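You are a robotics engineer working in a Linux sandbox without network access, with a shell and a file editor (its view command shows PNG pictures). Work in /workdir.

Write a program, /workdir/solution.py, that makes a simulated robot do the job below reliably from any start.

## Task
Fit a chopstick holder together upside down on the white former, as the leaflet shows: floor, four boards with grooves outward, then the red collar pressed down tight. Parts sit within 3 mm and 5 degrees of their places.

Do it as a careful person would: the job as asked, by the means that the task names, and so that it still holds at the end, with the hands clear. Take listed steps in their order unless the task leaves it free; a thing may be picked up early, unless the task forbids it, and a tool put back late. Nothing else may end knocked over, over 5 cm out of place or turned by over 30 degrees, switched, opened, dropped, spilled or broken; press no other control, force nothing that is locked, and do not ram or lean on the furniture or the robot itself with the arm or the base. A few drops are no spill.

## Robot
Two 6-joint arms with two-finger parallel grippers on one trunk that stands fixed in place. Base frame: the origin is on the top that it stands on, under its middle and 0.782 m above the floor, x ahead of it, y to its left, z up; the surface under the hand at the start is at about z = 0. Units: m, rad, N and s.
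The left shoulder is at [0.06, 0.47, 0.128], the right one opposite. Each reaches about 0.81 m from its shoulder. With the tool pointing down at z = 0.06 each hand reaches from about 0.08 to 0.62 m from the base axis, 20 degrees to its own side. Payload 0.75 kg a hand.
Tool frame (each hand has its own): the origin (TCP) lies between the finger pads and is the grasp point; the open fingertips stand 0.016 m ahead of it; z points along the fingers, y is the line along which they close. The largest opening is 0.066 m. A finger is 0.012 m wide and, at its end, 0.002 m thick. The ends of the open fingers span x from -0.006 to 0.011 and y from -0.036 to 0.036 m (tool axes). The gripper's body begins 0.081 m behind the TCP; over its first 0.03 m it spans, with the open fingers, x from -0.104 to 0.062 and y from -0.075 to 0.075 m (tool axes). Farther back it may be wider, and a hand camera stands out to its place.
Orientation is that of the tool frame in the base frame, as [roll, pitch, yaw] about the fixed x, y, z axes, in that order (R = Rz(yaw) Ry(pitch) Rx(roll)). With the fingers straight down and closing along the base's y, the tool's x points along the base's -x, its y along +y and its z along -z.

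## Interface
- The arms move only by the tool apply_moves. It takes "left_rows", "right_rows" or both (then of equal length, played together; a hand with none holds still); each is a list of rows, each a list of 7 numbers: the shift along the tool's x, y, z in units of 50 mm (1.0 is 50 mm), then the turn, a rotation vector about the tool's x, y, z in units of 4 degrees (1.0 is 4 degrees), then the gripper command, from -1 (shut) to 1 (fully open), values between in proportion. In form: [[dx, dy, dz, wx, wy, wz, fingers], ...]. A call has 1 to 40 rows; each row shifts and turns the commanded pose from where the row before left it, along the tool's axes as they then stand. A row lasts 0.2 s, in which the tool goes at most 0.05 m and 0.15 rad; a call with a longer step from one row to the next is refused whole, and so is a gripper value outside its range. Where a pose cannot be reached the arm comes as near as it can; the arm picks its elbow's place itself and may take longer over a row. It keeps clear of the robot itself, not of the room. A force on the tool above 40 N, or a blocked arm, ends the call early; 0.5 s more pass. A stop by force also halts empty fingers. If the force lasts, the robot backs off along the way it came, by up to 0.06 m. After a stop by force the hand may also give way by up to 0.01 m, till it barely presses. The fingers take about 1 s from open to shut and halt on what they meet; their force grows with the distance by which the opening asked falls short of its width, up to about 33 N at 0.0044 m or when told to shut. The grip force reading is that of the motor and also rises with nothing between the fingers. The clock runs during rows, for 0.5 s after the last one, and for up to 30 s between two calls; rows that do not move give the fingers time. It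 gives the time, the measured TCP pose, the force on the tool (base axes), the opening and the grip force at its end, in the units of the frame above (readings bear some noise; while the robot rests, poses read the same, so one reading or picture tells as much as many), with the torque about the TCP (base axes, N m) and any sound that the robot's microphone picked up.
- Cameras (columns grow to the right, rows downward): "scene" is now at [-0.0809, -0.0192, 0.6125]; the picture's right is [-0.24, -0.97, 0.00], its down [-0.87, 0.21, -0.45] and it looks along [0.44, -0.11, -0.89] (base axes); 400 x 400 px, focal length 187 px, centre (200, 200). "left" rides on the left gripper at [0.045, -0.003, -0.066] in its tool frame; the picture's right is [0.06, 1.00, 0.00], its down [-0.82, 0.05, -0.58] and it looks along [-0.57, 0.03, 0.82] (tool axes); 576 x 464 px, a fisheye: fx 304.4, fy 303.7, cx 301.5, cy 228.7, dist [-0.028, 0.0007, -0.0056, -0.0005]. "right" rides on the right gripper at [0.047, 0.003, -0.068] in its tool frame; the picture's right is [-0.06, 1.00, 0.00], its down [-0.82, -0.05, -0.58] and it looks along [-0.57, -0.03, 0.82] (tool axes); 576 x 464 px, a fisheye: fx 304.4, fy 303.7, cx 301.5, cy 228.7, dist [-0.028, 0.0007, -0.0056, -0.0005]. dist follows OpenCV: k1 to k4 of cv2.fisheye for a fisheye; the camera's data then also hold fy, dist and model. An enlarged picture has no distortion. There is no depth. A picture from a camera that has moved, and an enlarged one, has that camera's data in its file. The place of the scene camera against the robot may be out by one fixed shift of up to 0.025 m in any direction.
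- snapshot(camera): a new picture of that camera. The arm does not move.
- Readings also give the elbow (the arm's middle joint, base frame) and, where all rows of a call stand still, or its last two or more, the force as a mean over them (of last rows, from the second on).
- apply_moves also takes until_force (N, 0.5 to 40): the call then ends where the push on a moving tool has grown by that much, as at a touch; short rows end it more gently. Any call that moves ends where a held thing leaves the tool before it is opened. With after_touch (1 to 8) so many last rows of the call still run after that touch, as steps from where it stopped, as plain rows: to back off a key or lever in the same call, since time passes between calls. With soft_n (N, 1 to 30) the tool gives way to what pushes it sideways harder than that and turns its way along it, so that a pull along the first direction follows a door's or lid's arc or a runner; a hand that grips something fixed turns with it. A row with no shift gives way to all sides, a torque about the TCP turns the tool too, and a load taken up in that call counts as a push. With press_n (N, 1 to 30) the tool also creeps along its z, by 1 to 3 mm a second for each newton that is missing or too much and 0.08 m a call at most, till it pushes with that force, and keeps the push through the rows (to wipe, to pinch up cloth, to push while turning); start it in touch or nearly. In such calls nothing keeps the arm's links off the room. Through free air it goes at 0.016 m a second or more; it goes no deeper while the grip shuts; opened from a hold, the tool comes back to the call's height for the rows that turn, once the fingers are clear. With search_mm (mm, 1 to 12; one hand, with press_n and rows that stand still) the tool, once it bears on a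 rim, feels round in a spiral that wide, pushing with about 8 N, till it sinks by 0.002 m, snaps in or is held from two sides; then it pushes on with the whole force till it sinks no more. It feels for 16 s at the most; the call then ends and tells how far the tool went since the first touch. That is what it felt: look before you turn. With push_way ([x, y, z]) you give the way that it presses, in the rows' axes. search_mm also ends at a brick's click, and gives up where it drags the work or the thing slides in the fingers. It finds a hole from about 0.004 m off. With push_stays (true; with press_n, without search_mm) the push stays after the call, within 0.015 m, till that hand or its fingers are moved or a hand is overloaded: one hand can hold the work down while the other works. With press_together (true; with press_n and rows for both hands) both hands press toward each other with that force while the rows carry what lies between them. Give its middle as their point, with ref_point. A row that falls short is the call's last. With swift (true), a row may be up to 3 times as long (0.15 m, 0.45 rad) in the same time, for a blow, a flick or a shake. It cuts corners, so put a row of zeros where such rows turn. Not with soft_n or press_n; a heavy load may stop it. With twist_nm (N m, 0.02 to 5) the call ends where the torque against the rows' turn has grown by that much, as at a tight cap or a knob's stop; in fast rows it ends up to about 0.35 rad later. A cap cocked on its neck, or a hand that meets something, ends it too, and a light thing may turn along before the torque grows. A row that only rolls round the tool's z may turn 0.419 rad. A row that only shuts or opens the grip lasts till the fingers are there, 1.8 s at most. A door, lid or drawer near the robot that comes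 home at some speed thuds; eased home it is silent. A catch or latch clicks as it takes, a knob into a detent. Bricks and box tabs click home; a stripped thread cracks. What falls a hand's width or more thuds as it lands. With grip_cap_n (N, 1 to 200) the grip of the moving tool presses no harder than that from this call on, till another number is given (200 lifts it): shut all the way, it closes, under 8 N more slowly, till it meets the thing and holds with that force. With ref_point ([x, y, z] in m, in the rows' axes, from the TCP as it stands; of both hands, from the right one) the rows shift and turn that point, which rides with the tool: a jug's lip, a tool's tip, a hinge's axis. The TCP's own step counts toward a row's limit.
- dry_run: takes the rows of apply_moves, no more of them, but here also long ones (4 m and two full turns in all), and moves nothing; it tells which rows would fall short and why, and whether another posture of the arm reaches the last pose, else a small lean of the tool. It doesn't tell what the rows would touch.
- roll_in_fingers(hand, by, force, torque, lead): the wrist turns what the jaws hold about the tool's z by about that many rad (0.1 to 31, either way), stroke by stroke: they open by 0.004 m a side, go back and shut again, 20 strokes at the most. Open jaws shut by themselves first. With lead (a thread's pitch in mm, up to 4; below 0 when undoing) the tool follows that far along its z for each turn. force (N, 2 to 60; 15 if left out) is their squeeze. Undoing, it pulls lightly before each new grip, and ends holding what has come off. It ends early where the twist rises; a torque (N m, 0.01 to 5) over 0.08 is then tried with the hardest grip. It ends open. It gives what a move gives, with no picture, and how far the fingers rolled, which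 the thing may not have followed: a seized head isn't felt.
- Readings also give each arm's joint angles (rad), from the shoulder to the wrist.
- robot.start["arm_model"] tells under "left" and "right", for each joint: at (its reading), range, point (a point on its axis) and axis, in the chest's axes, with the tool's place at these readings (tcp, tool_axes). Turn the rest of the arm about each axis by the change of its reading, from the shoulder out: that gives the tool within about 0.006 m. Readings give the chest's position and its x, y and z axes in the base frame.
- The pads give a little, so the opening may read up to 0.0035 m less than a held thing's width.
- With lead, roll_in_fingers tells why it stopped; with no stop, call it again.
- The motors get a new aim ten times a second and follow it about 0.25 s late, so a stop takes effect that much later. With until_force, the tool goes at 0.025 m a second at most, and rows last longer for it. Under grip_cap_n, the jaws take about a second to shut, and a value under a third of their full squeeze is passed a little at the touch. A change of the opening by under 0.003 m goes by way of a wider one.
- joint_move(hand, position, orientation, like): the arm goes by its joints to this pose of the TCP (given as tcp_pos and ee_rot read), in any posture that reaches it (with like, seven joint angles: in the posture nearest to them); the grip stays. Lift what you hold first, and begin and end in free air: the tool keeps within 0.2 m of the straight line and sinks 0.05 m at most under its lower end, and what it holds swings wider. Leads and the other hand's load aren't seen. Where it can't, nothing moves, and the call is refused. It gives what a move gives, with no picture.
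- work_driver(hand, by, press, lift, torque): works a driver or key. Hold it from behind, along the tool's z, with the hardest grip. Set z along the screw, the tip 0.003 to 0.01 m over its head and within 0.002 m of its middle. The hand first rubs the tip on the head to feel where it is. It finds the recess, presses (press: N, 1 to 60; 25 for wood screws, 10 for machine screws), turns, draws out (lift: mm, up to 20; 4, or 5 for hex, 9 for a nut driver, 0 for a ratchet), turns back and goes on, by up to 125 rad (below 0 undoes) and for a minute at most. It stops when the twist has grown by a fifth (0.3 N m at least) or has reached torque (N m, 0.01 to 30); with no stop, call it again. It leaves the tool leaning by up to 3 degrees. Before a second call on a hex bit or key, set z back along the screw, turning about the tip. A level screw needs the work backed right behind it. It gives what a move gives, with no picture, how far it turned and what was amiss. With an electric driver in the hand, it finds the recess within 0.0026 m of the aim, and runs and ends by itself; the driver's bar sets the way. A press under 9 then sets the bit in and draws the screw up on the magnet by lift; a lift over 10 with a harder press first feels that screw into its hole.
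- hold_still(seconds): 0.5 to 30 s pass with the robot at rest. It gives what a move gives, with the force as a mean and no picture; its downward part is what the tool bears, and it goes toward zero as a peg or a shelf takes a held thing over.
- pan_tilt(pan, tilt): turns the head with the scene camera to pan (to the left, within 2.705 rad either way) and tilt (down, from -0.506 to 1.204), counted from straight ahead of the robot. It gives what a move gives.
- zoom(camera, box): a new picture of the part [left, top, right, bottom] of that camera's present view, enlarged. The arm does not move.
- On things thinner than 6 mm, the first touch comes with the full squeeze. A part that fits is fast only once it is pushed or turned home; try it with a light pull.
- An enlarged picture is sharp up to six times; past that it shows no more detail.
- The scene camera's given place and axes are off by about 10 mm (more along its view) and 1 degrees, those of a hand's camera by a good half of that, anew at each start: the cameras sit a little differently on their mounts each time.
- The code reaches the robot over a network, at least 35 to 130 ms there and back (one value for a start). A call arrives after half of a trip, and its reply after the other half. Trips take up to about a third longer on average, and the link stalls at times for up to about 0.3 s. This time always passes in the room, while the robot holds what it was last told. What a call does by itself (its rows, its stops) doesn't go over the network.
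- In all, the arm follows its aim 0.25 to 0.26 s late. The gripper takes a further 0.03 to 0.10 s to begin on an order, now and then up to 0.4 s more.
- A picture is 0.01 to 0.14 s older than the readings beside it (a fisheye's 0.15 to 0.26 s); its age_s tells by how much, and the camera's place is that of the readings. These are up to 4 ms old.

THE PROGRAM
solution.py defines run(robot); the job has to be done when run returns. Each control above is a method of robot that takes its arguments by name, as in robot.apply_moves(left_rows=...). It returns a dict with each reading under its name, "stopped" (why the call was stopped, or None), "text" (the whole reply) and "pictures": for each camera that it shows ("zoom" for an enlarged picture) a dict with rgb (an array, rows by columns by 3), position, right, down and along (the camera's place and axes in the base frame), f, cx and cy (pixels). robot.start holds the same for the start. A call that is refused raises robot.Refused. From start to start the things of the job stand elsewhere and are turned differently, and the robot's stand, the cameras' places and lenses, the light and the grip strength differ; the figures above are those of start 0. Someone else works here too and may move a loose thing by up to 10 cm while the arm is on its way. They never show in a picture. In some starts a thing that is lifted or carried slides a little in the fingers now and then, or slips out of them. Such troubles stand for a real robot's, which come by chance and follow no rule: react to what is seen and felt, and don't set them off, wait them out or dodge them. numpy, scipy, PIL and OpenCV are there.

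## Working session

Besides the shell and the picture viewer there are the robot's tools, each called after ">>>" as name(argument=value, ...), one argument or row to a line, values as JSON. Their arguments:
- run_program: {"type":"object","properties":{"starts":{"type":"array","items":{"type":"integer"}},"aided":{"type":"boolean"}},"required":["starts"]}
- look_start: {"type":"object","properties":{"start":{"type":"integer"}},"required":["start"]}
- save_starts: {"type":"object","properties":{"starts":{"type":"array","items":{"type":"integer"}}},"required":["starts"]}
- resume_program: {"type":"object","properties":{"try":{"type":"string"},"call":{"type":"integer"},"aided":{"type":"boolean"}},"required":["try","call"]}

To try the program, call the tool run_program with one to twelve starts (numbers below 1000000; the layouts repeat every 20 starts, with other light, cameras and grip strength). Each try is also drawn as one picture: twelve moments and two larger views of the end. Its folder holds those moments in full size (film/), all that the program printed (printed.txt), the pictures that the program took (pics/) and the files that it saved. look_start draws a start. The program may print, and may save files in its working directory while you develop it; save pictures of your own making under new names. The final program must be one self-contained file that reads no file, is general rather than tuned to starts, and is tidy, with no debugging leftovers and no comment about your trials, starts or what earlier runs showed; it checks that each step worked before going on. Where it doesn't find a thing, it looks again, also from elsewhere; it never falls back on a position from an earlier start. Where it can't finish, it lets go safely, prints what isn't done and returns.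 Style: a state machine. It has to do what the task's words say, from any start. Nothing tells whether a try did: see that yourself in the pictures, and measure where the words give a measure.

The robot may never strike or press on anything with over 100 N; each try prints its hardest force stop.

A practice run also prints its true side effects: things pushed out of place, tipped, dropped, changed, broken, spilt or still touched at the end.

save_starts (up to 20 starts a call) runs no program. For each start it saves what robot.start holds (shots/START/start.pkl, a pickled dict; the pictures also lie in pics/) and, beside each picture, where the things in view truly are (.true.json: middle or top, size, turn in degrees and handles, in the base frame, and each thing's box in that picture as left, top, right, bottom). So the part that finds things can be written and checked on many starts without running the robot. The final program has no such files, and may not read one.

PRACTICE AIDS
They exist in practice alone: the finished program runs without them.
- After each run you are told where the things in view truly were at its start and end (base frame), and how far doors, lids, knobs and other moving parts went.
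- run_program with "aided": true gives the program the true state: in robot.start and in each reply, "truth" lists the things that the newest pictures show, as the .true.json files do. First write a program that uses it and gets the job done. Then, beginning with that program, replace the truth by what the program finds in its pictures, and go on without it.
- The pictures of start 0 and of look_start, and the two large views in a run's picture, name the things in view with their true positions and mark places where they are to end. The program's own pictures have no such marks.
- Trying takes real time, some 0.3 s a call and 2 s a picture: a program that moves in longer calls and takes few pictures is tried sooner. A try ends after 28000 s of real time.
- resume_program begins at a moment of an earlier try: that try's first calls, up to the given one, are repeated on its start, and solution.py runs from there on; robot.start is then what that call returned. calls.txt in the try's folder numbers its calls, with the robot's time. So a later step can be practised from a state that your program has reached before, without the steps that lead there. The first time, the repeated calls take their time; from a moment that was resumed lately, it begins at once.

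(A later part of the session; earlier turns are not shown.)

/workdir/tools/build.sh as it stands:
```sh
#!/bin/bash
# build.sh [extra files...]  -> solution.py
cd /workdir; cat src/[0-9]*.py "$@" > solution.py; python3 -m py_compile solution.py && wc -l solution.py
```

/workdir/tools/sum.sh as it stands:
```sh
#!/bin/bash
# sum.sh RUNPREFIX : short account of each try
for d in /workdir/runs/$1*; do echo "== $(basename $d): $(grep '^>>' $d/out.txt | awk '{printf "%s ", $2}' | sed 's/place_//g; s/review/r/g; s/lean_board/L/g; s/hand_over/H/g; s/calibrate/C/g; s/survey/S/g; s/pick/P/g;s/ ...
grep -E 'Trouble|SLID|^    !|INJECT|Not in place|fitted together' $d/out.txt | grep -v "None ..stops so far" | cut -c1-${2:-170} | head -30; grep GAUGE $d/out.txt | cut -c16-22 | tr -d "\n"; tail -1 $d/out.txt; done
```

```bash
cd /workdir; bash tools/build.sh dev/hooks.py
```

```text
1971 solution.py
```

>>> run_program(
  starts=[400,401,402,403,405,406,407,408,409,412,416,417],
)

```text
start 400: the program ran to its end; ended at 687 s after 449 calls; force stops 0; side effects: none; picture: runs/033_start400/film.png
truly, at the start (base frame, m): narrow side board middle [0.251, 0.103, 0.068], turned -87.0 degrees; narrow side board middle [0.369, -0.331, 0.068], turned -94.0 degrees; wide side board middle [0.411, 0.112, 0.068], turned -87.0 degrees; wide side board middle [0.331, 0.108, 0.068], turned -87.0 degrees; floor piece middle [0.282, 0.01, 0.028], turned -87.0 degrees; clamping collar middle [0.262, -0.324, 0.018], turned 4.0 degrees; gluing former middle [0.325, -0.15, 0.06], turned -90.0 degrees; rough wooden holder middle [0.285, 0.27, 0.032], turned -160.0 degrees; parts board middle [0.329, 0.062, 0.014], turned -87.0 degrees; rough wooden holder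 middle [0.37, 0.29, 0.032], turned -162.0 degrees; rough wooden holder middle [0.455, 0.315, 0.032], turned -157.0 degrees; holder leaflet middle [0.614, -0.074, 0.133], turned -87.0 degrees; rough wooden holder middle [0.58, 0.25, 0.059], turned -62.0 degrees; parts board middle [0.283, -0.361, 0.014], turned -94.0 degrees; rough wooden holder middle [0.35, 0.44, 0.032], turned -110.0 degrees; rough wooden holder middle [0.525, -0.381, 0.059], turned -82.0 degrees
truly, at the end (base frame, m): narrow side board middle [0.325, -0.121, 0.073], turned 180.0 degrees; narrow side board middle [0.325, -0.179, 0.073], turned 0.0 degrees; wide side board middle [0.354, -0.15, 0.073], turned 90.0 degrees; wide side board middle [0.296, -0.15, 0.073], turned -90.0 degrees; floor piece middle [0.325, -0.15, 0.116], turned -90.0 degrees; clamping collar middle [0.325, -0.15, 0.071], turned 90.0 degrees; rough wooden holder middle [0.35, 0.44, 0.032], turned -110.0 degrees; rough wooden holder middle [0.285, 0.27, 0.032], turned -160.0 degrees; grinder switch middle [0.448, -0.596, 0.068], slid to -0.0 (shut 0.0, open 0.012); speed dial middle [0.339, -0.618, 0.025], turned to 90.0 degrees (shut 0.0, open 180.0); rough wooden holder middle [0.37, 0.29, 0.032], turned -162.0 degrees; angle grinder middle [0.414, -0.587, 0.034], turned -4.0 degrees; hand brush middle [0.32, 0.63, 0.039], turned -82.0 degrees; parts board middle [0.283, -0.36, 0.014], turned -94.0 degrees; rough wooden holder middle [0.455, 0.315, 0.032], turned -157.0 degrees; mounted sanding disc middle [0.535, -0.522, 0.05], turned -4.0 degrees
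truly, parts that move: grinder switch slides from 0 (shut) to 12 (open) mm: -0 at the start, -0 to -0 on the way, -0 at the end; sanding pad turns from 0 (shut) to 360 (open) degrees: -0 at the start, -0 to -0 on the way, -0 at the end; speed dial turns from 0 (shut) to 180 (open) degrees: 90 at the start, 90 to 90 on the way, 90 at the end

start 401: the program ran to its end; ended at 931 s after 609 calls; force stops 0; side effects: none; picture: runs/033_start401/film.png
truly, at the start (base frame, m): narrow side board middle [0.257, 0.096, 0.068], turned -89.0 degrees; narrow side board middle [0.357, -0.314, 0.068], turned -86.0 degrees; wide side board middle [0.417, 0.098, 0.068], turned -89.0 degrees; wide side board middle [0.337, 0.097, 0.068], turned -89.0 degrees; floor piece middle [0.284, 0.001, 0.028], turned -89.0 degrees; clamping collar middle [0.26, -0.42, 0.018], turned -93.0 degrees; gluing former middle [0.325, -0.15, 0.06], turned -90.0 degrees; rough wooden holder middle [0.285, 0.27, 0.032], turned -160.0 degrees; parts board middle [0.333, 0.052, 0.014], turned -89.0 degrees; rough wooden holder middle [0.37, 0.29, 0.032], turned -162.0 degrees; holder leaflet middle [0.594, -0.076, 0.133], turned -86.0 degrees; rough wooden holder middle [0.455, 0.315, 0.032], turned -157.0 degrees; parts board middle [0.276, -0.355, 0.014], turned -86.0 degrees; rough wooden holder middle [0.58, 0.25, 0.059], turned -62.0 degrees; rough wooden holder middle [0.525, -0.381, 0.059], turned -82.0 degrees; rough wooden holder middle [0.35, 0.44, 0.032], turned -110.0 degrees
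truly, at the end (base frame, m): narrow side board middle [0.325, -0.121, 0.073], turned 180.0 degrees; narrow side board middle [0.325, -0.179, 0.073], turned 0.0 degrees; wide side board middle [0.354, -0.15, 0.073], turned 90.0 degrees; wide side board middle [0.296, -0.15, 0.073], turned -90.0 degrees; floor piece middle [0.325, -0.15, 0.116], turned -90.0 degrees; clamping collar middle [0.325, -0.15, 0.071], turned -90.0 degrees; rough wooden holder middle [0.35, 0.44, 0.032], turned -110.0 degrees; grinder switch middle [0.448, -0.596, 0.068], slid to -0.0 (shut 0.0, open 0.012); rough wooden holder middle [0.285, 0.27, 0.032], turned -160.0 degrees; speed dial middle [0.339, -0.618, 0.025], turned to 90.0 degrees (shut 0.0, open 180.0); rough wooden holder middle [0.37, 0.29, 0.032], turned -162.0 degrees; angle grinder middle [0.414, -0.587, 0.034], turned -4.0 degrees; hand brush middle [0.32, 0.63, 0.039], turned -82.0 degrees; parts board middle [0.276, -0.355, 0.014], turned -86.0 degrees; rough wooden holder middle [0.455, 0.315, 0.032], turned -157.0 degrees; mounted sanding disc middle [0.535, -0.522, 0.05], turned -4.0 degrees
truly, parts that move: grinder switch slides from 0 (shut) to 12 (open) mm: -0 at the start, -0 to -0 on the way, -0 at the end; sanding pad turns from 0 (shut) to 360 (open) degrees: -0 at the start, -0 to -0 on the way, -0 at the end; speed dial turns from 0 (shut) to 180 (open) degrees: 90 at the start, 90 to 90 on the way, 90 at the end

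start 402: the program ran to its end; ended at 672 s after 451 calls; force stops 0; side effects: none; picture: runs/033_start402/film.png
truly, at the start (base frame, m): narrow side board middle [0.23, 0.092, 0.068], turned -84.0 degrees; narrow side board middle [0.385, -0.34, 0.068], turned -92.0 degrees; wide side board middle [0.389, 0.108, 0.068], turned -84.0 degrees; wide side board middle [0.31, 0.1, 0.068], turned -84.0 degrees; floor piece middle [0.265, 0.0, 0.028], turned -84.0 degrees; clamping collar middle [0.238, -0.398, 0.018], turned 82.0 degrees; gluing former middle [0.325, -0.15, 0.06], turned -90.0 degrees; rough wooden holder middle [0.285, 0.27, 0.032], turned -160.0 degrees; rough wooden holder middle [0.37, 0.29, 0.032], turned -162.0 degrees; parts board middle [0.31, 0.055, 0.014], turned -84.0 degrees; rough wooden holder middle [0.455, 0.315, 0.032], turned -157.0 degrees; holder leaflet middle [0.601, -0.072, 0.133], turned -83.0 degrees; rough wooden holder middle [0.58, 0.25, 0.059], turned -62.0 degrees; rough wooden holder middle [0.35, 0.44, 0.032], turned -110.0 degrees; parts board middle [0.3, -0.372, 0.014], turned -92.0 degrees; rough wooden holder middle [0.525, -0.381, 0.059], turned -82.0 degrees
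truly, at the end (base frame, m): narrow side board middle [0.325, -0.121, 0.073], turned 180.0 degrees; narrow side board middle [0.325, -0.179, 0.073], turned 0.0 degrees; wide side board middle [0.354, -0.15, 0.073], turned 90.0 degrees; wide side board middle [0.296, -0.15, 0.073], turned -90.0 degrees; floor piece middle [0.325, -0.15, 0.116], turned -90.0 degrees; clamping collar middle [0.325, -0.15, 0.071], turned -90.0 degrees; rough wooden holder middle [0.35, 0.44, 0.032], turned -110.0 degrees; grinder switch middle [0.448, -0.596, 0.068], slid to -0.0 (shut 0.0, open 0.012); rough wooden holder middle [0.285, 0.27, 0.032], turned -160.0 degrees; speed dial middle [0.339, -0.618, 0.025], turned to 90.0 degrees (shut 0.0, open 180.0); rough wooden holder middle [0.37, 0.29, 0.032], turned -162.0 degrees; angle grinder middle [0.414, -0.587, 0.034], turned -4.0 degrees; parts board middle [0.3, -0.372, 0.014], turned -92.0 degrees; hand brush middle [0.32, 0.63, 0.039], turned -82.0 degrees; rough wooden holder middle [0.455, 0.315, 0.032], turned -157.0 degrees; mounted sanding disc middle [0.535, -0.522, 0.05], turned -4.0 degrees
truly, parts that move: grinder switch slides from 0 (shut) to 12 (open) mm: -0 at the start, -0 to -0 on the way, -0 at the end; sanding pad turns from 0 (shut) to 360 (open) degrees: -0 at the start, -0 to -0 on the way, -0 at the end; speed dial turns from 0 (shut) to 180 (open) degrees: 90 at the start, 90 to 90 on the way, 90 at the end

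start 403: the program ran to its end; ended at 684 s after 449 calls; force stops 0; side effects: none; picture: runs/033_start403/film.png
truly, at the start (base frame, m): narrow side board middle [0.213, 0.185, 0.068], turned -86.0 degrees; narrow side board middle [0.379, -0.232, 0.068], turned -83.0 degrees; wide side board middle [0.372, 0.197, 0.068], turned -86.0 degrees; wide side board middle [0.293, 0.191, 0.068], turned -86.0 degrees; floor piece middle [0.245, 0.092, 0.028], turned -86.0 degrees; clamping collar middle [0.253, -0.363, 0.018], turned 172.0 degrees; gluing former middle [0.325, -0.05, 0.06], turned -90.0 degrees; rough wooden holder middle [0.285, 0.37, 0.032], turned -160.0 degrees; rough wooden holder middle [0.37, 0.39, 0.032], turned -162.0 degrees; holder leaflet middle [0.577, 0.019, 0.133], turned -90.0 degrees; rough wooden holder middle [0.455, 0.415, 0.032], turned -157.0 degrees; parts board middle [0.291, 0.146, 0.014], turned -86.0 degrees; parts board middle [0.299, -0.277, 0.014], turned -83.0 degrees; rough wooden holder middle [0.525, -0.281, 0.059], turned -82.0 degrees; rough wooden holder middle [0.35, 0.54, 0.032], turned -110.0 degrees; rough wooden holder middle [0.58, 0.35, 0.059], turned -62.0 degrees
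truly, at the end (base frame, m): narrow side board middle [0.325, -0.021, 0.073], turned 180.0 degrees; narrow side board middle [0.325, -0.079, 0.073], turned 0.0 degrees; wide side board middle [0.354, -0.05, 0.073], turned 90.0 degrees; wide side board middle [0.296, -0.05, 0.073], turned -90.0 degrees; floor piece middle [0.325, -0.05, 0.116], turned -90.0 degrees; clamping collar middle [0.325, -0.05, 0.071], turned -90.0 degrees; rough wooden holder middle [0.285, 0.37, 0.032], turned -160.0 degrees; speed dial middle [0.339, -0.518, 0.025], turned to 90.0 degrees (shut 0.0, open 180.0); grinder switch middle [0.448, -0.496, 0.068], slid to -0.0 (shut 0.0, open 0.012); rough wooden holder middle [0.37, 0.39, 0.032], turned -162.0 degrees; angle grinder middle [0.414, -0.487, 0.034], turned -4.0 degrees; rough wooden holder middle [0.35, 0.54, 0.032], turned -110.0 degrees; rough wooden holder middle [0.455, 0.415, 0.032], turned -157.0 degrees; sanding pad middle [0.535, -0.433, 0.049], turned to -0.0 degrees (shut 0.0, open 360.0); mounted sanding disc middle [0.535, -0.422, 0.05], turned -4.0 degrees; parts board middle [0.299, -0.277, 0.014], turned -83.0 degrees
truly, parts that move: grinder switch slides from 0 (shut) to 12 (open) mm: -0 at the start, -0 to -0 on the way, -0 at the end; sanding pad turns from 0 (shut) to 360 (open) degrees: -0 at the start, -0 to -0 on the way, -0 at the end; speed dial turns from 0 (shut) to 180 (open) degrees: 90 at the start, 90 to 90 on the way, 90 at the end

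start 405: the program ran to its end; ended at 633 s after 425 calls; force stops 0; side effects: none; picture: runs/033_start405/film.png
truly, at the start (base frame, m): narrow side board middle [0.185, 0.161, 0.068], turned -87.0 degrees; narrow side board middle [0.347, -0.281, 0.068], turned -93.0 degrees; wide side board middle [0.345, 0.168, 0.068], turned -87.0 degrees; wide side board middle [0.265, 0.164, 0.068], turned -87.0 degrees; floor piece middle [0.214, 0.067, 0.028], turned -87.0 degrees; clamping collar middle [0.233, -0.375, 0.018], turned 58.0 degrees; grinder switch middle [0.398, -0.546, 0.068], slid to -0.0 (shut 0.0, open 0.012); angle grinder middle [0.364, -0.537, 0.034], turned -4.0 degrees; spindle lock button middle [0.48, -0.576, 0.037], slid to -0.0 (shut 0.0, open 0.004); speed dial middle [0.289, -0.568, 0.025], turned to 90.0 degrees (shut 0.0, open 180.0); sanding pad middle [0.485, -0.483, 0.049], turned to -0.0 degrees (shut 0.0, open 360.0); mounted sanding disc middle [0.485, -0.472, 0.05], turned -4.0 degrees; worn sanding disc middle [0.507, -0.662, -0.021], turned -90.0 degrees; rough wooden holder middle [0.235, 0.32, 0.032], turned -160.0 degrees; rough wooden holder middle [0.32, 0.34, 0.032], turned -162.0 degrees; parts board middle [0.262, 0.119, 0.014], turned -87.0 degrees
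truly, at the end (base frame, m): narrow side board middle [0.275, -0.071, 0.073], turned 180.0 degrees; narrow side board middle [0.275, -0.129, 0.073], turned 0.0 degrees; wide side board middle [0.304, -0.1, 0.073], turned 90.0 degrees; wide side board middle [0.246, -0.1, 0.073], turned -90.0 degrees; floor piece middle [0.275, -0.1, 0.116], turned -90.0 degrees; clamping collar middle [0.275, -0.1, 0.071], turned -90.0 degrees; grinder switch middle [0.398, -0.546, 0.068], slid to -0.0 (shut 0.0, open 0.012); rough wooden holder middle [0.32, 0.34, 0.032], turned -162.0 degrees; rough wooden holder middle [0.235, 0.32, 0.032], turned -160.0 degrees; rough wooden holder middle [0.3, 0.49, 0.032], turned -110.0 degrees; angle grinder middle [0.364, -0.537, 0.034], turned -4.0 degrees; speed dial middle [0.289, -0.568, 0.025], turned to 90.0 degrees (shut 0.0, open 180.0); rough wooden holder middle [0.405, 0.365, 0.032], turned -157.0 degrees; sanding pad middle [0.485, -0.483, 0.049], turned to -0.0 degrees (shut 0.0, open 360.0); mounted sanding disc middle [0.485, -0.472, 0.05], turned -4.0 degrees; rough wooden holder middle [0.475, -0.331, 0.059], turned -82.0 degrees
truly, parts that move: grinder switch slides from 0 (shut) to 12 (open) mm: -0 at the start, -0 to -0 on the way, -0 at the end; spindle lock button slides from 0 (shut) to 4 (open) mm: -0 at the start, -0 to -0 on the way, -0 at the end; speed dial turns from 0 (shut) to 180 (open) degrees: 90 at the start, 90 to 90 on the way, 90 at the end; sanding pad turns from 0 (shut) to 360 (open) degrees: -0 at the start, -0 to -0 on the way, -0 at the end

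start 406: the program ran to its end; ended at 746 s after 476 calls; force stops 0; side effects: none; picture: runs/033_start406/film.png
truly, at the start (base frame, m): narrow side board middle [0.224, 0.21, 0.068], turned -92.0 degrees; narrow side board middle [0.398, -0.247, 0.068], turned -93.0 degrees; wide side board middle [0.384, 0.203, 0.068], turned -92.0 degrees; wide side board middle [0.304, 0.207, 0.068], turned -92.0 degrees; floor piece middle [0.246, 0.114, 0.028], turned -92.0 degrees; clamping collar middle [0.215, -0.359, 0.017], turned 171.0 degrees; grinder switch middle [0.448, -0.496, 0.068], slid to -0.0 (shut 0.0, open 0.012); angle grinder middle [0.414, -0.487, 0.034], turned -4.0 degrees; speed dial middle [0.339, -0.518, 0.025], turned to 90.0 degrees (shut 0.0, open 180.0); sanding pad middle [0.535, -0.432, 0.049], turned to -0.0 degrees (shut 0.0, open 360.0); mounted sanding disc middle [0.535, -0.422, 0.05], turned -4.0 degrees; rough wooden holder middle [0.525, -0.281, 0.059], turned -82.0 degrees; parts board middle [0.312, -0.278, 0.014], turned -93.0 degrees; worn sanding disc middle [0.557, -0.612, -0.021], turned -90.0 degrees; rough wooden holder middle [0.285, 0.37, 0.032], turned -160.0 degrees; rough wooden holder middle [0.37, 0.39, 0.032], turned -162.0 degrees
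truly, at the end (base frame, m): narrow side board middle [0.325, -0.021, 0.073], turned -180.0 degrees; narrow side board middle [0.325, -0.079, 0.073], turned 0.0 degrees; wide side board middle [0.354, -0.05, 0.073], turned 90.0 degrees; wide side board middle [0.296, -0.05, 0.073], turned -90.0 degrees; floor piece middle [0.325, -0.05, 0.116], turned -90.0 degrees; clamping collar middle [0.325, -0.05, 0.071], turned 90.0 degrees; rough wooden holder middle [0.285, 0.37, 0.032], turned -160.0 degrees; speed dial middle [0.339, -0.518, 0.025], turned to 90.0 degrees (shut 0.0, open 180.0); rough wooden holder middle [0.37, 0.39, 0.032], turned -162.0 degrees; grinder switch middle [0.448, -0.496, 0.068], slid to -0.0 (shut 0.0, open 0.012); angle grinder middle [0.414, -0.487, 0.034], turned -4.0 degrees; rough wooden holder middle [0.35, 0.54, 0.032], turned -110.0 degrees; rough wooden holder middle [0.455, 0.415, 0.032], turned -157.0 degrees; sanding pad middle [0.535, -0.432, 0.049], turned to -0.0 degrees (shut 0.0, open 360.0); mounted sanding disc middle [0.535, -0.422, 0.05], turned -4.0 degrees; parts board middle [0.312, -0.278, 0.014], turned -93.0 degrees
truly, parts that move: grinder switch slides from 0 (shut) to 12 (open) mm: -0 at the start, -0 to -0 on the way, -0 at the end; speed dial turns from 0 (shut) to 180 (open) degrees: 90 at the start, 90 to 90 on the way, 90 at the end; sanding pad turns from 0 (shut) to 360 (open) degrees: -0 at the start, -0 to -0 on the way, -0 at the end

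start 407: the program ran to its end; ended at 789 s after 519 calls; force stops 0; side effects: none; picture: runs/033_start407/film.png
truly, at the start (base frame, m): narrow side board middle [0.239, 0.216, 0.068], turned -95.0 degrees; narrow side board middle [0.381, -0.238, 0.068], turned -79.0 degrees; wide side board middle [0.399, 0.201, 0.068], turned -95.0 degrees; wide side board middle [0.319, 0.209, 0.068], turned -95.0 degrees; floor piece middle [0.256, 0.119, 0.028], turned -95.0 degrees; clamping collar middle [0.234, -0.321, 0.018], turned -141.0 degrees; gluing former middle [0.325, -0.05, 0.06], turned -90.0 degrees; parts board middle [0.31, 0.164, 0.014], turned -95.0 degrees; rough wooden holder middle [0.285, 0.37, 0.032], turned -160.0 degrees; rough wooden holder middle [0.37, 0.39, 0.032], turned -162.0 degrees; holder leaflet middle [0.604, 0.003, 0.133], turned -92.0 degrees; parts board middle [0.305, -0.289, 0.014], turned -79.0 degrees; rough wooden holder middle [0.455, 0.415, 0.032], turned -157.0 degrees; rough wooden holder middle [0.35, 0.54, 0.032], turned -110.0 degrees; rough wooden holder middle [0.525, -0.281, 0.059], turned -82.0 degrees; rough wooden holder middle [0.58, 0.35, 0.059], turned -62.0 degrees
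truly, at the end (base frame, m): narrow side board middle [0.325, -0.021, 0.073], turned 180.0 degrees; narrow side board middle [0.325, -0.079, 0.073], turned 0.0 degrees; wide side board middle [0.354, -0.05, 0.073], turned 90.0 degrees; wide side board middle [0.296, -0.05, 0.073], turned -90.0 degrees; floor piece middle [0.325, -0.05, 0.116], turned -90.0 degrees; clamping collar middle [0.325, -0.05, 0.071], turned -90.0 degrees; rough wooden holder middle [0.285, 0.37, 0.032], turned -160.0 degrees; grinder switch middle [0.448, -0.496, 0.068], slid to -0.0 (shut 0.0, open 0.012); speed dial middle [0.339, -0.518, 0.025], turned to 90.0 degrees (shut 0.0, open 180.0); rough wooden holder middle [0.37, 0.39, 0.032], turned -162.0 degrees; angle grinder middle [0.414, -0.487, 0.034], turned -4.0 degrees; rough wooden holder middle [0.35, 0.54, 0.032], turned -110.0 degrees; rough wooden holder middle [0.455, 0.415, 0.032], turned -157.0 degrees; sanding pad middle [0.535, -0.433, 0.049], turned to -0.0 degrees (shut 0.0, open 360.0); mounted sanding disc middle [0.535, -0.422, 0.05], turned -4.0 degrees; parts board middle [0.305, -0.289, 0.014], turned -79.0 degrees
truly, parts that move: grinder switch slides from 0 (shut) to 12 (open) mm: -0 at the start, -0 to -0 on the way, -0 at the end; sanding pad turns from 0 (shut) to 360 (open) degrees: -0 at the start, -0 to -0 on the way, -0 at the end; speed dial turns from 0 (shut) to 180 (open) degrees: 90 at the start, 90 to 90 on the way, 90 at the end

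start 408: the program ran to its end; ended at 646 s after 437 calls; force stops 0; side effects: none; picture: runs/033_start408/film.png
truly, at the start (base frame, m): narrow side board middle [0.18, 0.173, 0.068], turned -91.0 degrees; narrow side board middle [0.38, -0.293, 0.068], turned -93.0 degrees; wide side board middle [0.34, 0.171, 0.068], turned -91.0 degrees; wide side board middle [0.26, 0.172, 0.068], turned -91.0 degrees; floor piece middle [0.204, 0.078, 0.028], turned -91.0 degrees; clamping collar middle [0.172, -0.305, 0.018], turned 143.0 degrees; gluing former middle [0.275, -0.1, 0.06], turned -90.0 degrees; holder leaflet middle [0.546, -0.041, 0.133], turned -93.0 degrees; rough wooden holder middle [0.235, 0.32, 0.032], turned -160.0 degrees; rough wooden holder middle [0.32, 0.34, 0.032], turned -162.0 degrees; parts board middle [0.255, 0.127, 0.014], turned -91.0 degrees; rough wooden holder middle [0.405, 0.365, 0.032], turned -157.0 degrees; rough wooden holder middle [0.475, -0.331, 0.059], turned -82.0 degrees; rough wooden holder middle [0.53, 0.3, 0.059], turned -62.0 degrees; parts board middle [0.294, -0.324, 0.014], turned -93.0 degrees; rough wooden holder middle [0.3, 0.49, 0.032], turned -110.0 degrees
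truly, at the end (base frame, m): narrow side board middle [0.275, -0.071, 0.073], turned 180.0 degrees; narrow side board middle [0.275, -0.129, 0.073], turned 0.0 degrees; wide side board middle [0.304, -0.1, 0.073], turned 90.0 degrees; wide side board middle [0.246, -0.1, 0.073], turned -90.0 degrees; floor piece middle [0.275, -0.1, 0.116], turned -90.0 degrees; clamping collar middle [0.275, -0.1, 0.071], turned 90.0 degrees; grinder switch middle [0.398, -0.546, 0.068], slid to -0.0 (shut 0.0, open 0.012); rough wooden holder middle [0.32, 0.34, 0.032], turned -162.0 degrees; angle grinder middle [0.364, -0.537, 0.034], turned -4.0 degrees; speed dial middle [0.289, -0.568, 0.025], turned to 90.0 degrees (shut 0.0, open 180.0); rough wooden holder middle [0.3, 0.49, 0.032], turned -110.0 degrees; rough wooden holder middle [0.235, 0.32, 0.032], turned -160.0 degrees; rough wooden holder middle [0.405, 0.365, 0.032], turned -157.0 degrees; sanding pad middle [0.485, -0.483, 0.049], turned to -0.0 degrees (shut 0.0, open 360.0); mounted sanding disc middle [0.485, -0.472, 0.05], turned -4.0 degrees; parts board middle [0.294, -0.324, 0.014], turned -93.0 degrees
truly, parts that move: grinder switch slides from 0 (shut) to 12 (open) mm: -0 at the start, -0 to -0 on the way, -0 at the end; sanding pad turns from 0 (shut) to 360 (open) degrees: -0 at the start, -0 to -0 on the way, -0 at the end; speed dial turns from 0 (shut) to 180 (open) degrees: 90 at the start, 90 to 90 on the way, 90 at the end

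start 409: the program ran to its end; ended at 727 s after 467 calls; force stops 0; side effects: none; picture: runs/033_start409/film.png
truly, at the start (base frame, m): narrow side board middle [0.26, 0.198, 0.068], turned -89.0 degrees; narrow side board middle [0.432, -0.221, 0.068], turned -89.0 degrees; wide side board middle [0.42, 0.2, 0.068], turned -89.0 degrees; wide side board middle [0.34, 0.199, 0.068], turned -89.0 degrees; floor piece middle [0.287, 0.103, 0.028], turned -89.0 degrees; clamping collar middle [0.218, -0.218, 0.017], turned 11.0 degrees; grinder switch middle [0.448, -0.496, 0.068], slid to -0.0 (shut 0.0, open 0.012); angle grinder middle [0.414, -0.487, 0.034], turned -4.0 degrees; speed dial middle [0.339, -0.518, 0.025], turned to 90.0 degrees (shut 0.0, open 180.0); sanding pad middle [0.535, -0.432, 0.049], turned to -0.0 degrees (shut 0.0, open 360.0); mounted sanding disc middle [0.535, -0.422, 0.05], turned -4.0 degrees; rough wooden holder middle [0.37, 0.39, 0.032], turned -162.0 degrees; rough wooden holder middle [0.455, 0.415, 0.032], turned -157.0 degrees; rough wooden holder middle [0.285, 0.37, 0.032], turned -160.0 degrees; rough wooden holder middle [0.58, 0.35, 0.059], turned -62.0 degrees; rough wooden holder middle [0.525, -0.281, 0.059], turned -82.0 degrees
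truly, at the end (base frame, m): narrow side board middle [0.325, -0.021, 0.073], turned -180.0 degrees; narrow side board middle [0.325, -0.079, 0.073], turned 0.0 degrees; wide side board middle [0.354, -0.05, 0.073], turned 90.0 degrees; wide side board middle [0.296, -0.05, 0.073], turned -90.0 degrees; floor piece middle [0.325, -0.05, 0.116], turned -90.0 degrees; clamping collar middle [0.325, -0.05, 0.071], turned 90.0 degrees; rough wooden holder middle [0.285, 0.37, 0.032], turned -160.0 degrees; grinder switch middle [0.448, -0.496, 0.068], slid to -0.0 (shut 0.0, open 0.012); speed dial middle [0.339, -0.518, 0.025], turned to 90.0 degrees (shut 0.0, open 180.0); rough wooden holder middle [0.37, 0.39, 0.032], turned -162.0 degrees; angle grinder middle [0.414, -0.487, 0.034], turned -4.0 degrees; rough wooden holder middle [0.35, 0.54, 0.032], turned -110.0 degrees; rough wooden holder middle [0.455, 0.415, 0.032], turned -157.0 degrees; sanding pad middle [0.535, -0.432, 0.049], turned to -0.0 degrees (shut 0.0, open 360.0); mounted sanding disc middle [0.535, -0.422, 0.05], turned -4.0 degrees; parts board middle [0.348, -0.257, 0.014], turned -89.0 degrees
truly, parts that move: grinder switch slides from 0 (shut) to 12 (open) mm: -0 at the start, -0 to -0 on the way, -0 at the end; speed dial turns from 0 (shut) to 180 (open) degrees: 90 at the start, 90 to 90 on the way, 90 at the end; sanding pad turns from 0 (shut) to 360 (open) degrees: -0 at the start, -0 to -0 on the way, -0 at the end

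start 412: the program ran to its end; ended at 642 s after 428 calls; force stops 0; side effects: none; picture: runs/033_start412/film.png
truly, at the start (base frame, m): narrow side board middle [0.214, 0.17, 0.068], turned -90.0 degrees; narrow side board middle [0.355, -0.295, 0.068], turned -89.0 degrees; wide side board middle [0.374, 0.171, 0.068], turned -90.0 degrees; wide side board middle [0.294, 0.171, 0.068], turned -90.0 degrees; floor piece middle [0.24, 0.075, 0.028], turned -90.0 degrees; clamping collar middle [0.122, -0.278, 0.016], turned -174.0 degrees; rough wooden holder middle [0.32, 0.34, 0.032], turned -162.0 degrees; gluing former middle [0.275, -0.1, 0.06], turned -90.0 degrees; rough wooden holder middle [0.235, 0.32, 0.032], turned -160.0 degrees; rough wooden holder middle [0.405, 0.365, 0.032], turned -157.0 degrees; holder leaflet middle [0.566, -0.026, 0.133], turned -87.0 degrees; parts board middle [0.29, 0.126, 0.014], turned -90.0 degrees; rough wooden holder middle [0.53, 0.3, 0.059], turned -62.0 degrees; rough wooden holder middle [0.3, 0.49, 0.032], turned -110.0 degrees; wood chip middle [0.49, 0.444, 0.004], turned 108.0 degrees; rough wooden holder middle [0.475, -0.331, 0.059], turned -82.0 degrees
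truly, at the end (base frame, m): narrow side board middle [0.275, -0.071, 0.073], turned 180.0 degrees; narrow side board middle [0.275, -0.129, 0.073], turned 0.0 degrees; wide side board middle [0.304, -0.1, 0.073], turned 90.0 degrees; wide side board middle [0.246, -0.1, 0.073], turned -90.0 degrees; floor piece middle [0.275, -0.1, 0.116], turned -90.0 degrees; clamping collar middle [0.275, -0.1, 0.071], turned -90.0 degrees; grinder switch middle [0.398, -0.546, 0.068], slid to -0.0 (shut 0.0, open 0.012); rough wooden holder middle [0.32, 0.34, 0.032], turned -162.0 degrees; rough wooden holder middle [0.235, 0.32, 0.032], turned -160.0 degrees; rough wooden holder middle [0.3, 0.49, 0.032], turned -110.0 degrees; speed dial middle [0.289, -0.568, 0.025], turned to 90.0 degrees (shut 0.0, open 180.0); angle grinder middle [0.364, -0.537, 0.034], turned -4.0 degrees; rough wooden holder middle [0.405, 0.365, 0.032], turned -157.0 degrees; sanding pad middle [0.485, -0.483, 0.049], turned to -0.0 degrees (shut 0.0, open 360.0); mounted sanding disc middle [0.485, -0.472, 0.05], turned -4.0 degrees; parts board middle [0.271, -0.331, 0.014], turned -89.0 degrees
truly, parts that move: grinder switch slides from 0 (shut) to 12 (open) mm: -0 at the start, -0 to -0 on the way, -0 at the end; sanding pad turns from 0 (shut) to 360 (open) degrees: -0 at the start, -0 to -0 on the way, -0 at the end; speed dial turns from 0 (shut) to 180 (open) degrees: 90 at the start, 90 to 90 on the way, 90 at the end

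start 416: the program ran to its end; ended at 653 s after 423 calls; force stops 0; side effects: none; picture: runs/033_start416/film.png
truly, at the start (base frame, m): narrow side board middle [0.243, 0.083, 0.068], turned -88.0 degrees; narrow side board middle [0.42, -0.333, 0.068], turned -90.0 degrees; wide side board middle [0.402, 0.088, 0.068], turned -88.0 degrees; wide side board middle [0.323, 0.085, 0.068], turned -88.0 degrees; floor piece middle [0.271, -0.012, 0.028], turned -88.0 degrees; clamping collar middle [0.22, -0.373, 0.018], turned 108.0 degrees; gluing former middle [0.325, -0.15, 0.06], turned -90.0 degrees; rough wooden holder middle [0.285, 0.27, 0.032], turned -160.0 degrees; parts board middle [0.319, 0.04, 0.014], turned -88.0 degrees; rough wooden holder middle [0.37, 0.29, 0.032], turned -162.0 degrees; holder leaflet middle [0.6, -0.107, 0.133], turned -86.0 degrees; rough wooden holder middle [0.455, 0.315, 0.032], turned -157.0 degrees; parts board middle [0.335, -0.368, 0.014], turned -90.0 degrees; rough wooden holder middle [0.58, 0.25, 0.059], turned -62.0 degrees; rough wooden holder middle [0.525, -0.381, 0.059], turned -82.0 degrees; rough wooden holder middle [0.35, 0.44, 0.032], turned -110.0 degrees
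truly, at the end (base frame, m): narrow side board middle [0.325, -0.121, 0.073], turned 180.0 degrees; narrow side board middle [0.325, -0.179, 0.073], turned 0.0 degrees; wide side board middle [0.354, -0.15, 0.073], turned 90.0 degrees; wide side board middle [0.296, -0.15, 0.073], turned -90.0 degrees; floor piece middle [0.325, -0.15, 0.116], turned -90.0 degrees; clamping collar middle [0.325, -0.15, 0.071], turned 90.0 degrees; rough wooden holder middle [0.35, 0.44, 0.032], turned -110.0 degrees; grinder switch middle [0.448, -0.596, 0.068], slid to -0.0 (shut 0.0, open 0.012); rough wooden holder middle [0.285, 0.27, 0.032], turned -160.0 degrees; speed dial middle [0.339, -0.618, 0.025], turned to 90.0 degrees (shut 0.0, open 180.0); rough wooden holder middle [0.37, 0.29, 0.032], turned -162.0 degrees; angle grinder middle [0.414, -0.587, 0.034], turned -4.0 degrees; hand brush middle [0.32, 0.63, 0.039], turned -82.0 degrees; parts board middle [0.335, -0.368, 0.014], turned -90.0 degrees; rough wooden holder middle [0.455, 0.315, 0.032], turned -157.0 degrees; mounted sanding disc middle [0.535, -0.522, 0.05], turned -4.0 degrees
truly, parts that move: grinder switch slides from 0 (shut) to 12 (open) mm: -0 at the start, -0 to -0 on the way, -0 at the end; sanding pad turns from 0 (shut) to 360 (open) degrees: -0 at the start, -0 to -0 on the way, -0 at the end; speed dial turns from 0 (shut) to 180 (open) degrees: 90 at the start, 90 to 90 on the way, 90 at the end

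start 417: the program ran to its end; ended at 655 s after 433 calls; force stops 0; side effects: none; picture: runs/033_start417/film.png
truly, at the start (base frame, m): narrow side board middle [0.303, 0.099, 0.068], turned -86.0 degrees; narrow side board middle [0.402, -0.343, 0.068], turned -93.0 degrees; wide side board middle [0.463, 0.109, 0.068], turned -86.0 degrees; wide side board middle [0.383, 0.104, 0.068], turned -86.0 degrees; floor piece middle [0.334, 0.006, 0.028], turned -86.0 degrees; clamping collar middle [0.222, -0.385, 0.018], turned 121.0 degrees; gluing former middle [0.325, -0.15, 0.06], turned -90.0 degrees; parts board middle [0.381, 0.059, 0.014], turned -86.0 degrees; rough wooden holder middle [0.285, 0.27, 0.032], turned -160.0 degrees; rough wooden holder middle [0.37, 0.29, 0.032], turned -162.0 degrees; rough wooden holder middle [0.455, 0.315, 0.032], turned -157.0 degrees; parts board middle [0.316, -0.374, 0.014], turned -93.0 degrees; rough wooden holder middle [0.58, 0.25, 0.059], turned -62.0 degrees; holder leaflet middle [0.623, -0.06, 0.133], turned -90.0 degrees; rough wooden holder middle [0.525, -0.381, 0.059], turned -82.0 degrees; rough wooden holder middle [0.35, 0.44, 0.032], turned -110.0 degrees
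truly, at the end (base frame, m): narrow side board middle [0.325, -0.121, 0.073], turned 180.0 degrees; narrow side board middle [0.325, -0.179, 0.073], turned 0.0 degrees; wide side board middle [0.354, -0.15, 0.073], turned 90.0 degrees; wide side board middle [0.296, -0.15, 0.073], turned -90.0 degrees; floor piece middle [0.325, -0.15, 0.116], turned -90.0 degrees; clamping collar middle [0.325, -0.15, 0.07], turned 90.0 degrees; rough wooden holder middle [0.35, 0.44, 0.032], turned -110.0 degrees; grinder switch middle [0.448, -0.596, 0.068], slid to -0.0 (shut 0.0, open 0.012); speed dial middle [0.339, -0.618, 0.025], turned to 90.0 degrees (shut 0.0, open 180.0); rough wooden holder middle [0.285, 0.27, 0.032], turned -160.0 degrees; rough wooden holder middle [0.37, 0.29, 0.032], turned -162.0 degrees; angle grinder middle [0.414, -0.587, 0.034], turned -4.0 degrees; hand brush middle [0.32, 0.63, 0.039], turned -82.0 degrees; parts board middle [0.316, -0.374, 0.014], turned -93.0 degrees; rough wooden holder middle [0.455, 0.315, 0.032], turned -157.0 degrees; mounted sanding disc middle [0.535, -0.522, 0.05], turned -4.0 degrees
truly, parts that move: grinder switch slides from 0 (shut) to 12 (open) mm: -0 at the start, -0 to -0 on the way, -0 at the end; sanding pad turns from 0 (shut) to 360 (open) degrees: -0 at the start, -0 to -0 on the way, -0 at the end; speed dial turns from 0 (shut) to 180 (open) degrees: 90 at the start, 90 to 90 on the way, 90 at the end
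```

```bash
cd /workdir && bash tools/sum.sh 033 140 | head -150
```

```text
== 033_start400: C S P floor r P board r L r P H board r L r P H board r L r P H board r L r P collar r G press r G finish 
   SLID NARROW pic 57 [-0.2   0.11  3.24] [ 0.1   0.28 -0.05] tips now [  1.4   -0.12 105.49]
   SLID WIDE pic 71 [ 0.05 -0.08  5.5 ] [ 0.03  0.38 -0.09] tips now [  0.91  -0.08 107.15]
   SLID WIDE pic 88 [-0.01 -0.07 11.64] [-0.13  0.78 -0.12] tips now [  2.95  -0.07 111.79]
The holder is fitted together.
 71.94  70.54 cpu 41 s, 121 pictures
== 033_start401: C S P floor r P board r P H board REC r S P H H board r L r S P H board r L r S P H board r L r L r L r L r L r S P collar r G press r G finish 
   SLID FLOOR pic 29 [-1.08  0.72  3.61] [ 0.02 -0.72 -0.27] tips now [-0.15  0.12  0.97]
   SLID NARROW pic 47 [0.02 0.04 3.7 ] [ 0.45 -0.05 -0.33] tips now [-4.55 -0.02 73.51]
    ! call 156 right at [280.1 -95.3 169.9 | -73.0 -158.2 -5.3] ["right joints allow a turn about the tool's z of: [1.047, -4.887]", 'stoppe
Trouble in PLACE_BOARD: stopped in row 6 (right hand): the held thing left the tool; the commanded pose is now the measured one
   SLID WIDE pic 134 [-0.07  0.02  7.51] [ 0.03  0.06 -0.29] tips now [  1.1   -0.   108.74]
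   SLID COLLAR pic 159 [-0.48 -0.    0.11] [-0.07 -4.    0.  ] tips now [60.78  0.05  2.38]
The holder is fitted together.
 72.02  71.06 cpu 100 s, 184 pictures
== 033_start402: C S P floor r P board r P H board r L r P H board r L r P H board r L r P collar r G press r G finish 
   SLID FLOOR pic 32 [-0.31 -0.32 -0.58] [ 0.01 -0.3  -2.68] tips now [ 0.18 -0.14 -4.38]
The holder is fitted together.
 71.31  71.03 cpu 43 s, 123 pictures
== 033_start403: C S P floor r P board r L r P H board r L r P H board r L r P H board r L r L r L r P collar r G finish 
   SLID NARROW pic 40 [-0.3  -0.23  2.58] [ 0.17  1.59 -0.08] tips now [ 2.21 -0.12 97.91]
   SLID WIDE pic 67 [ 0.01  0.02 10.31] [ 0.21 -0.14 -0.04] tips now [-4.44  0.06 83.18]
   SLID WIDE pic 84 [-0.66  1.35 -0.36] [ 0.15  5.25 -0.  ] tips now [-5.37  0.11 71.  ]
   SLID COLLAR pic 104 [-0.38 -0.98  0.1 ] [-0.1  -3.53  0.07] tips now [61.16 -1.02  3.47]
The holder is fitted together.
 70.79 cpu 41 s, 114 pictures
== 033_start405: C S P floor r P board r L r P H board r L r P H board r L r P H board r L r P collar r G press r G finish 
   SLID NARROW pic 34 [-0.03  0.73 18.4 ] [ 0.55 -0.19 -0.11] tips now [  3.41  -0.07 114.01]
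   SLID WIDE pic 81 [-0.12 -0.02  7.15] [-0.05  0.66 -0.03] tips now [  1.31  -0.08 108.62]
   SLID COLLAR pic 91 [-0.74  0.04 -0.01] [ 0.2  -4.82  0.32] tips now [59.51  0.02  1.12]
The holder is fitted together.
 71.93  70.91 cpu 42 s, 116 pictures
== 033_start406: C S P floor r P board r L r P H board r L r P H board r L r P H board r L r L r P collar r G press r G finish 
The holder is fitted together.
 71.03  70.79 cpu 43 s, 128 pictures
== 033_start407: C S P floor r P board r P H board r L r L r P H board r L r P H REC H board r L r L r L r L r P collar r G press r G finish 
Trouble in HAND_OVER: the part is not where it was
   SLID WIDE pic 100 [-0.46 -0.17  3.2 ] [-0.07  0.41 -0.01] tips now [  1.11  -0.04 108.31]
The holder is fitted together.
 71.86  71.04 cpu 47 s, 138 pictures
== 033_start408: C S P floor r P board r P H board r L r P H board r L r P H board r L r L r P collar r G press r G finish 
   SLID FLOOR pic 33 [ 0.38 -0.63 -2.45] [ 0.5  -0.06 -1.7 ] tips now [ 0.69 -0.13 -5.73]
   SLID WIDE pic 82 [ 2.6  -0.75  0.42] [ 0.28 -2.61  0.14] tips now [-4.42 -0.02 71.49]
The holder is fitted together.
 71.54  70.65 cpu 42 s, 124 pictures
== 033_start409: C S P floor r P board r L r P H board r L r P H board r L r L r P H board r L r L r L r P collar r G press r G finish 
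   SLID WIDE pic 85 [-0.16 -0.03  4.17] [-0.08  0.55  0.06] tips now [  2.54  -0.02 110.32]
   SLID COLLAR pic 98 [-0.48 -0.08  0.22] [-0.06 -4.65 -0.03] tips now [60.61  0.    2.71]
The holder is fitted together.
 71.74  70.90 cpu 43 s, 121 pictures
== 033_start412: C S P floor r P board r P H board r L r P H board r P H board r L r P collar r G press r G finish 
The holder is fitted together.
 71.09  70.63 cpu 38 s, 118 pictures
== 033_start416: C S P floor r P board r L r P H board r L r P H board r L r P H board r L r P collar r G press r G finish 
The holder is fitted together.
 72.22  70.93 cpu 43 s, 128 pictures
== 033_start417: C S P floor r P board r P H board r L r P H board r L r P H board r L r L r P collar r G press r G finish 
   SLID NARROW pic 52 [ 1.26  0.19 -2.23] [0.1  0.93 0.08] tips now [-3.69 -0.07 69.54]
   SLID WIDE pic 83 [ 1.36  0.04 -2.18] [0.1  1.2  0.04] tips now [-3.72  0.07 70.92]
The holder is fitted together.
 71.10  70.71 cpu 43 s, 124 pictures
```

```bash
cd /workdir && cat tools/build.sh && ls src dev && wc -l src/*.py
```

```text
#!/bin/bash
# build.sh [extra files...]  -> solution.py
cd /workdir; cat src/[0-9]*.py "$@" > solution.py; python3 -m py_compile solution.py && wc -l solution.py
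dev:
base0.py
blindhead.py
case.py
close.py
conf.py
exp_cal.py
exp_leaf.py
exp_press.py
exp_sync.py
exp_under.py
feas.py
fit_fing.py
fit_former.py
fit_kin.py
fit_parts.py
gauge.py
geo.py
ghost.py
hooks.py
inject.py
job_draft.py
kin.py
lib.py
mkres.py
moved.py
odd.py
odd2.py
odd3.py
plan.py
reach.py
refit.py
show.py
trays.py
why.py
why2.py

src:
10_math.py
30_vision.py
40_shapes.py
50_arm.py
60_parts.py
70_job.py
   87 src/10_math.py
  367 src/30_vision.py
  124 src/40_shapes.py
  348 src/50_arm.py
  133 src/60_parts.py
  832 src/70_job.py
 1891 total
```

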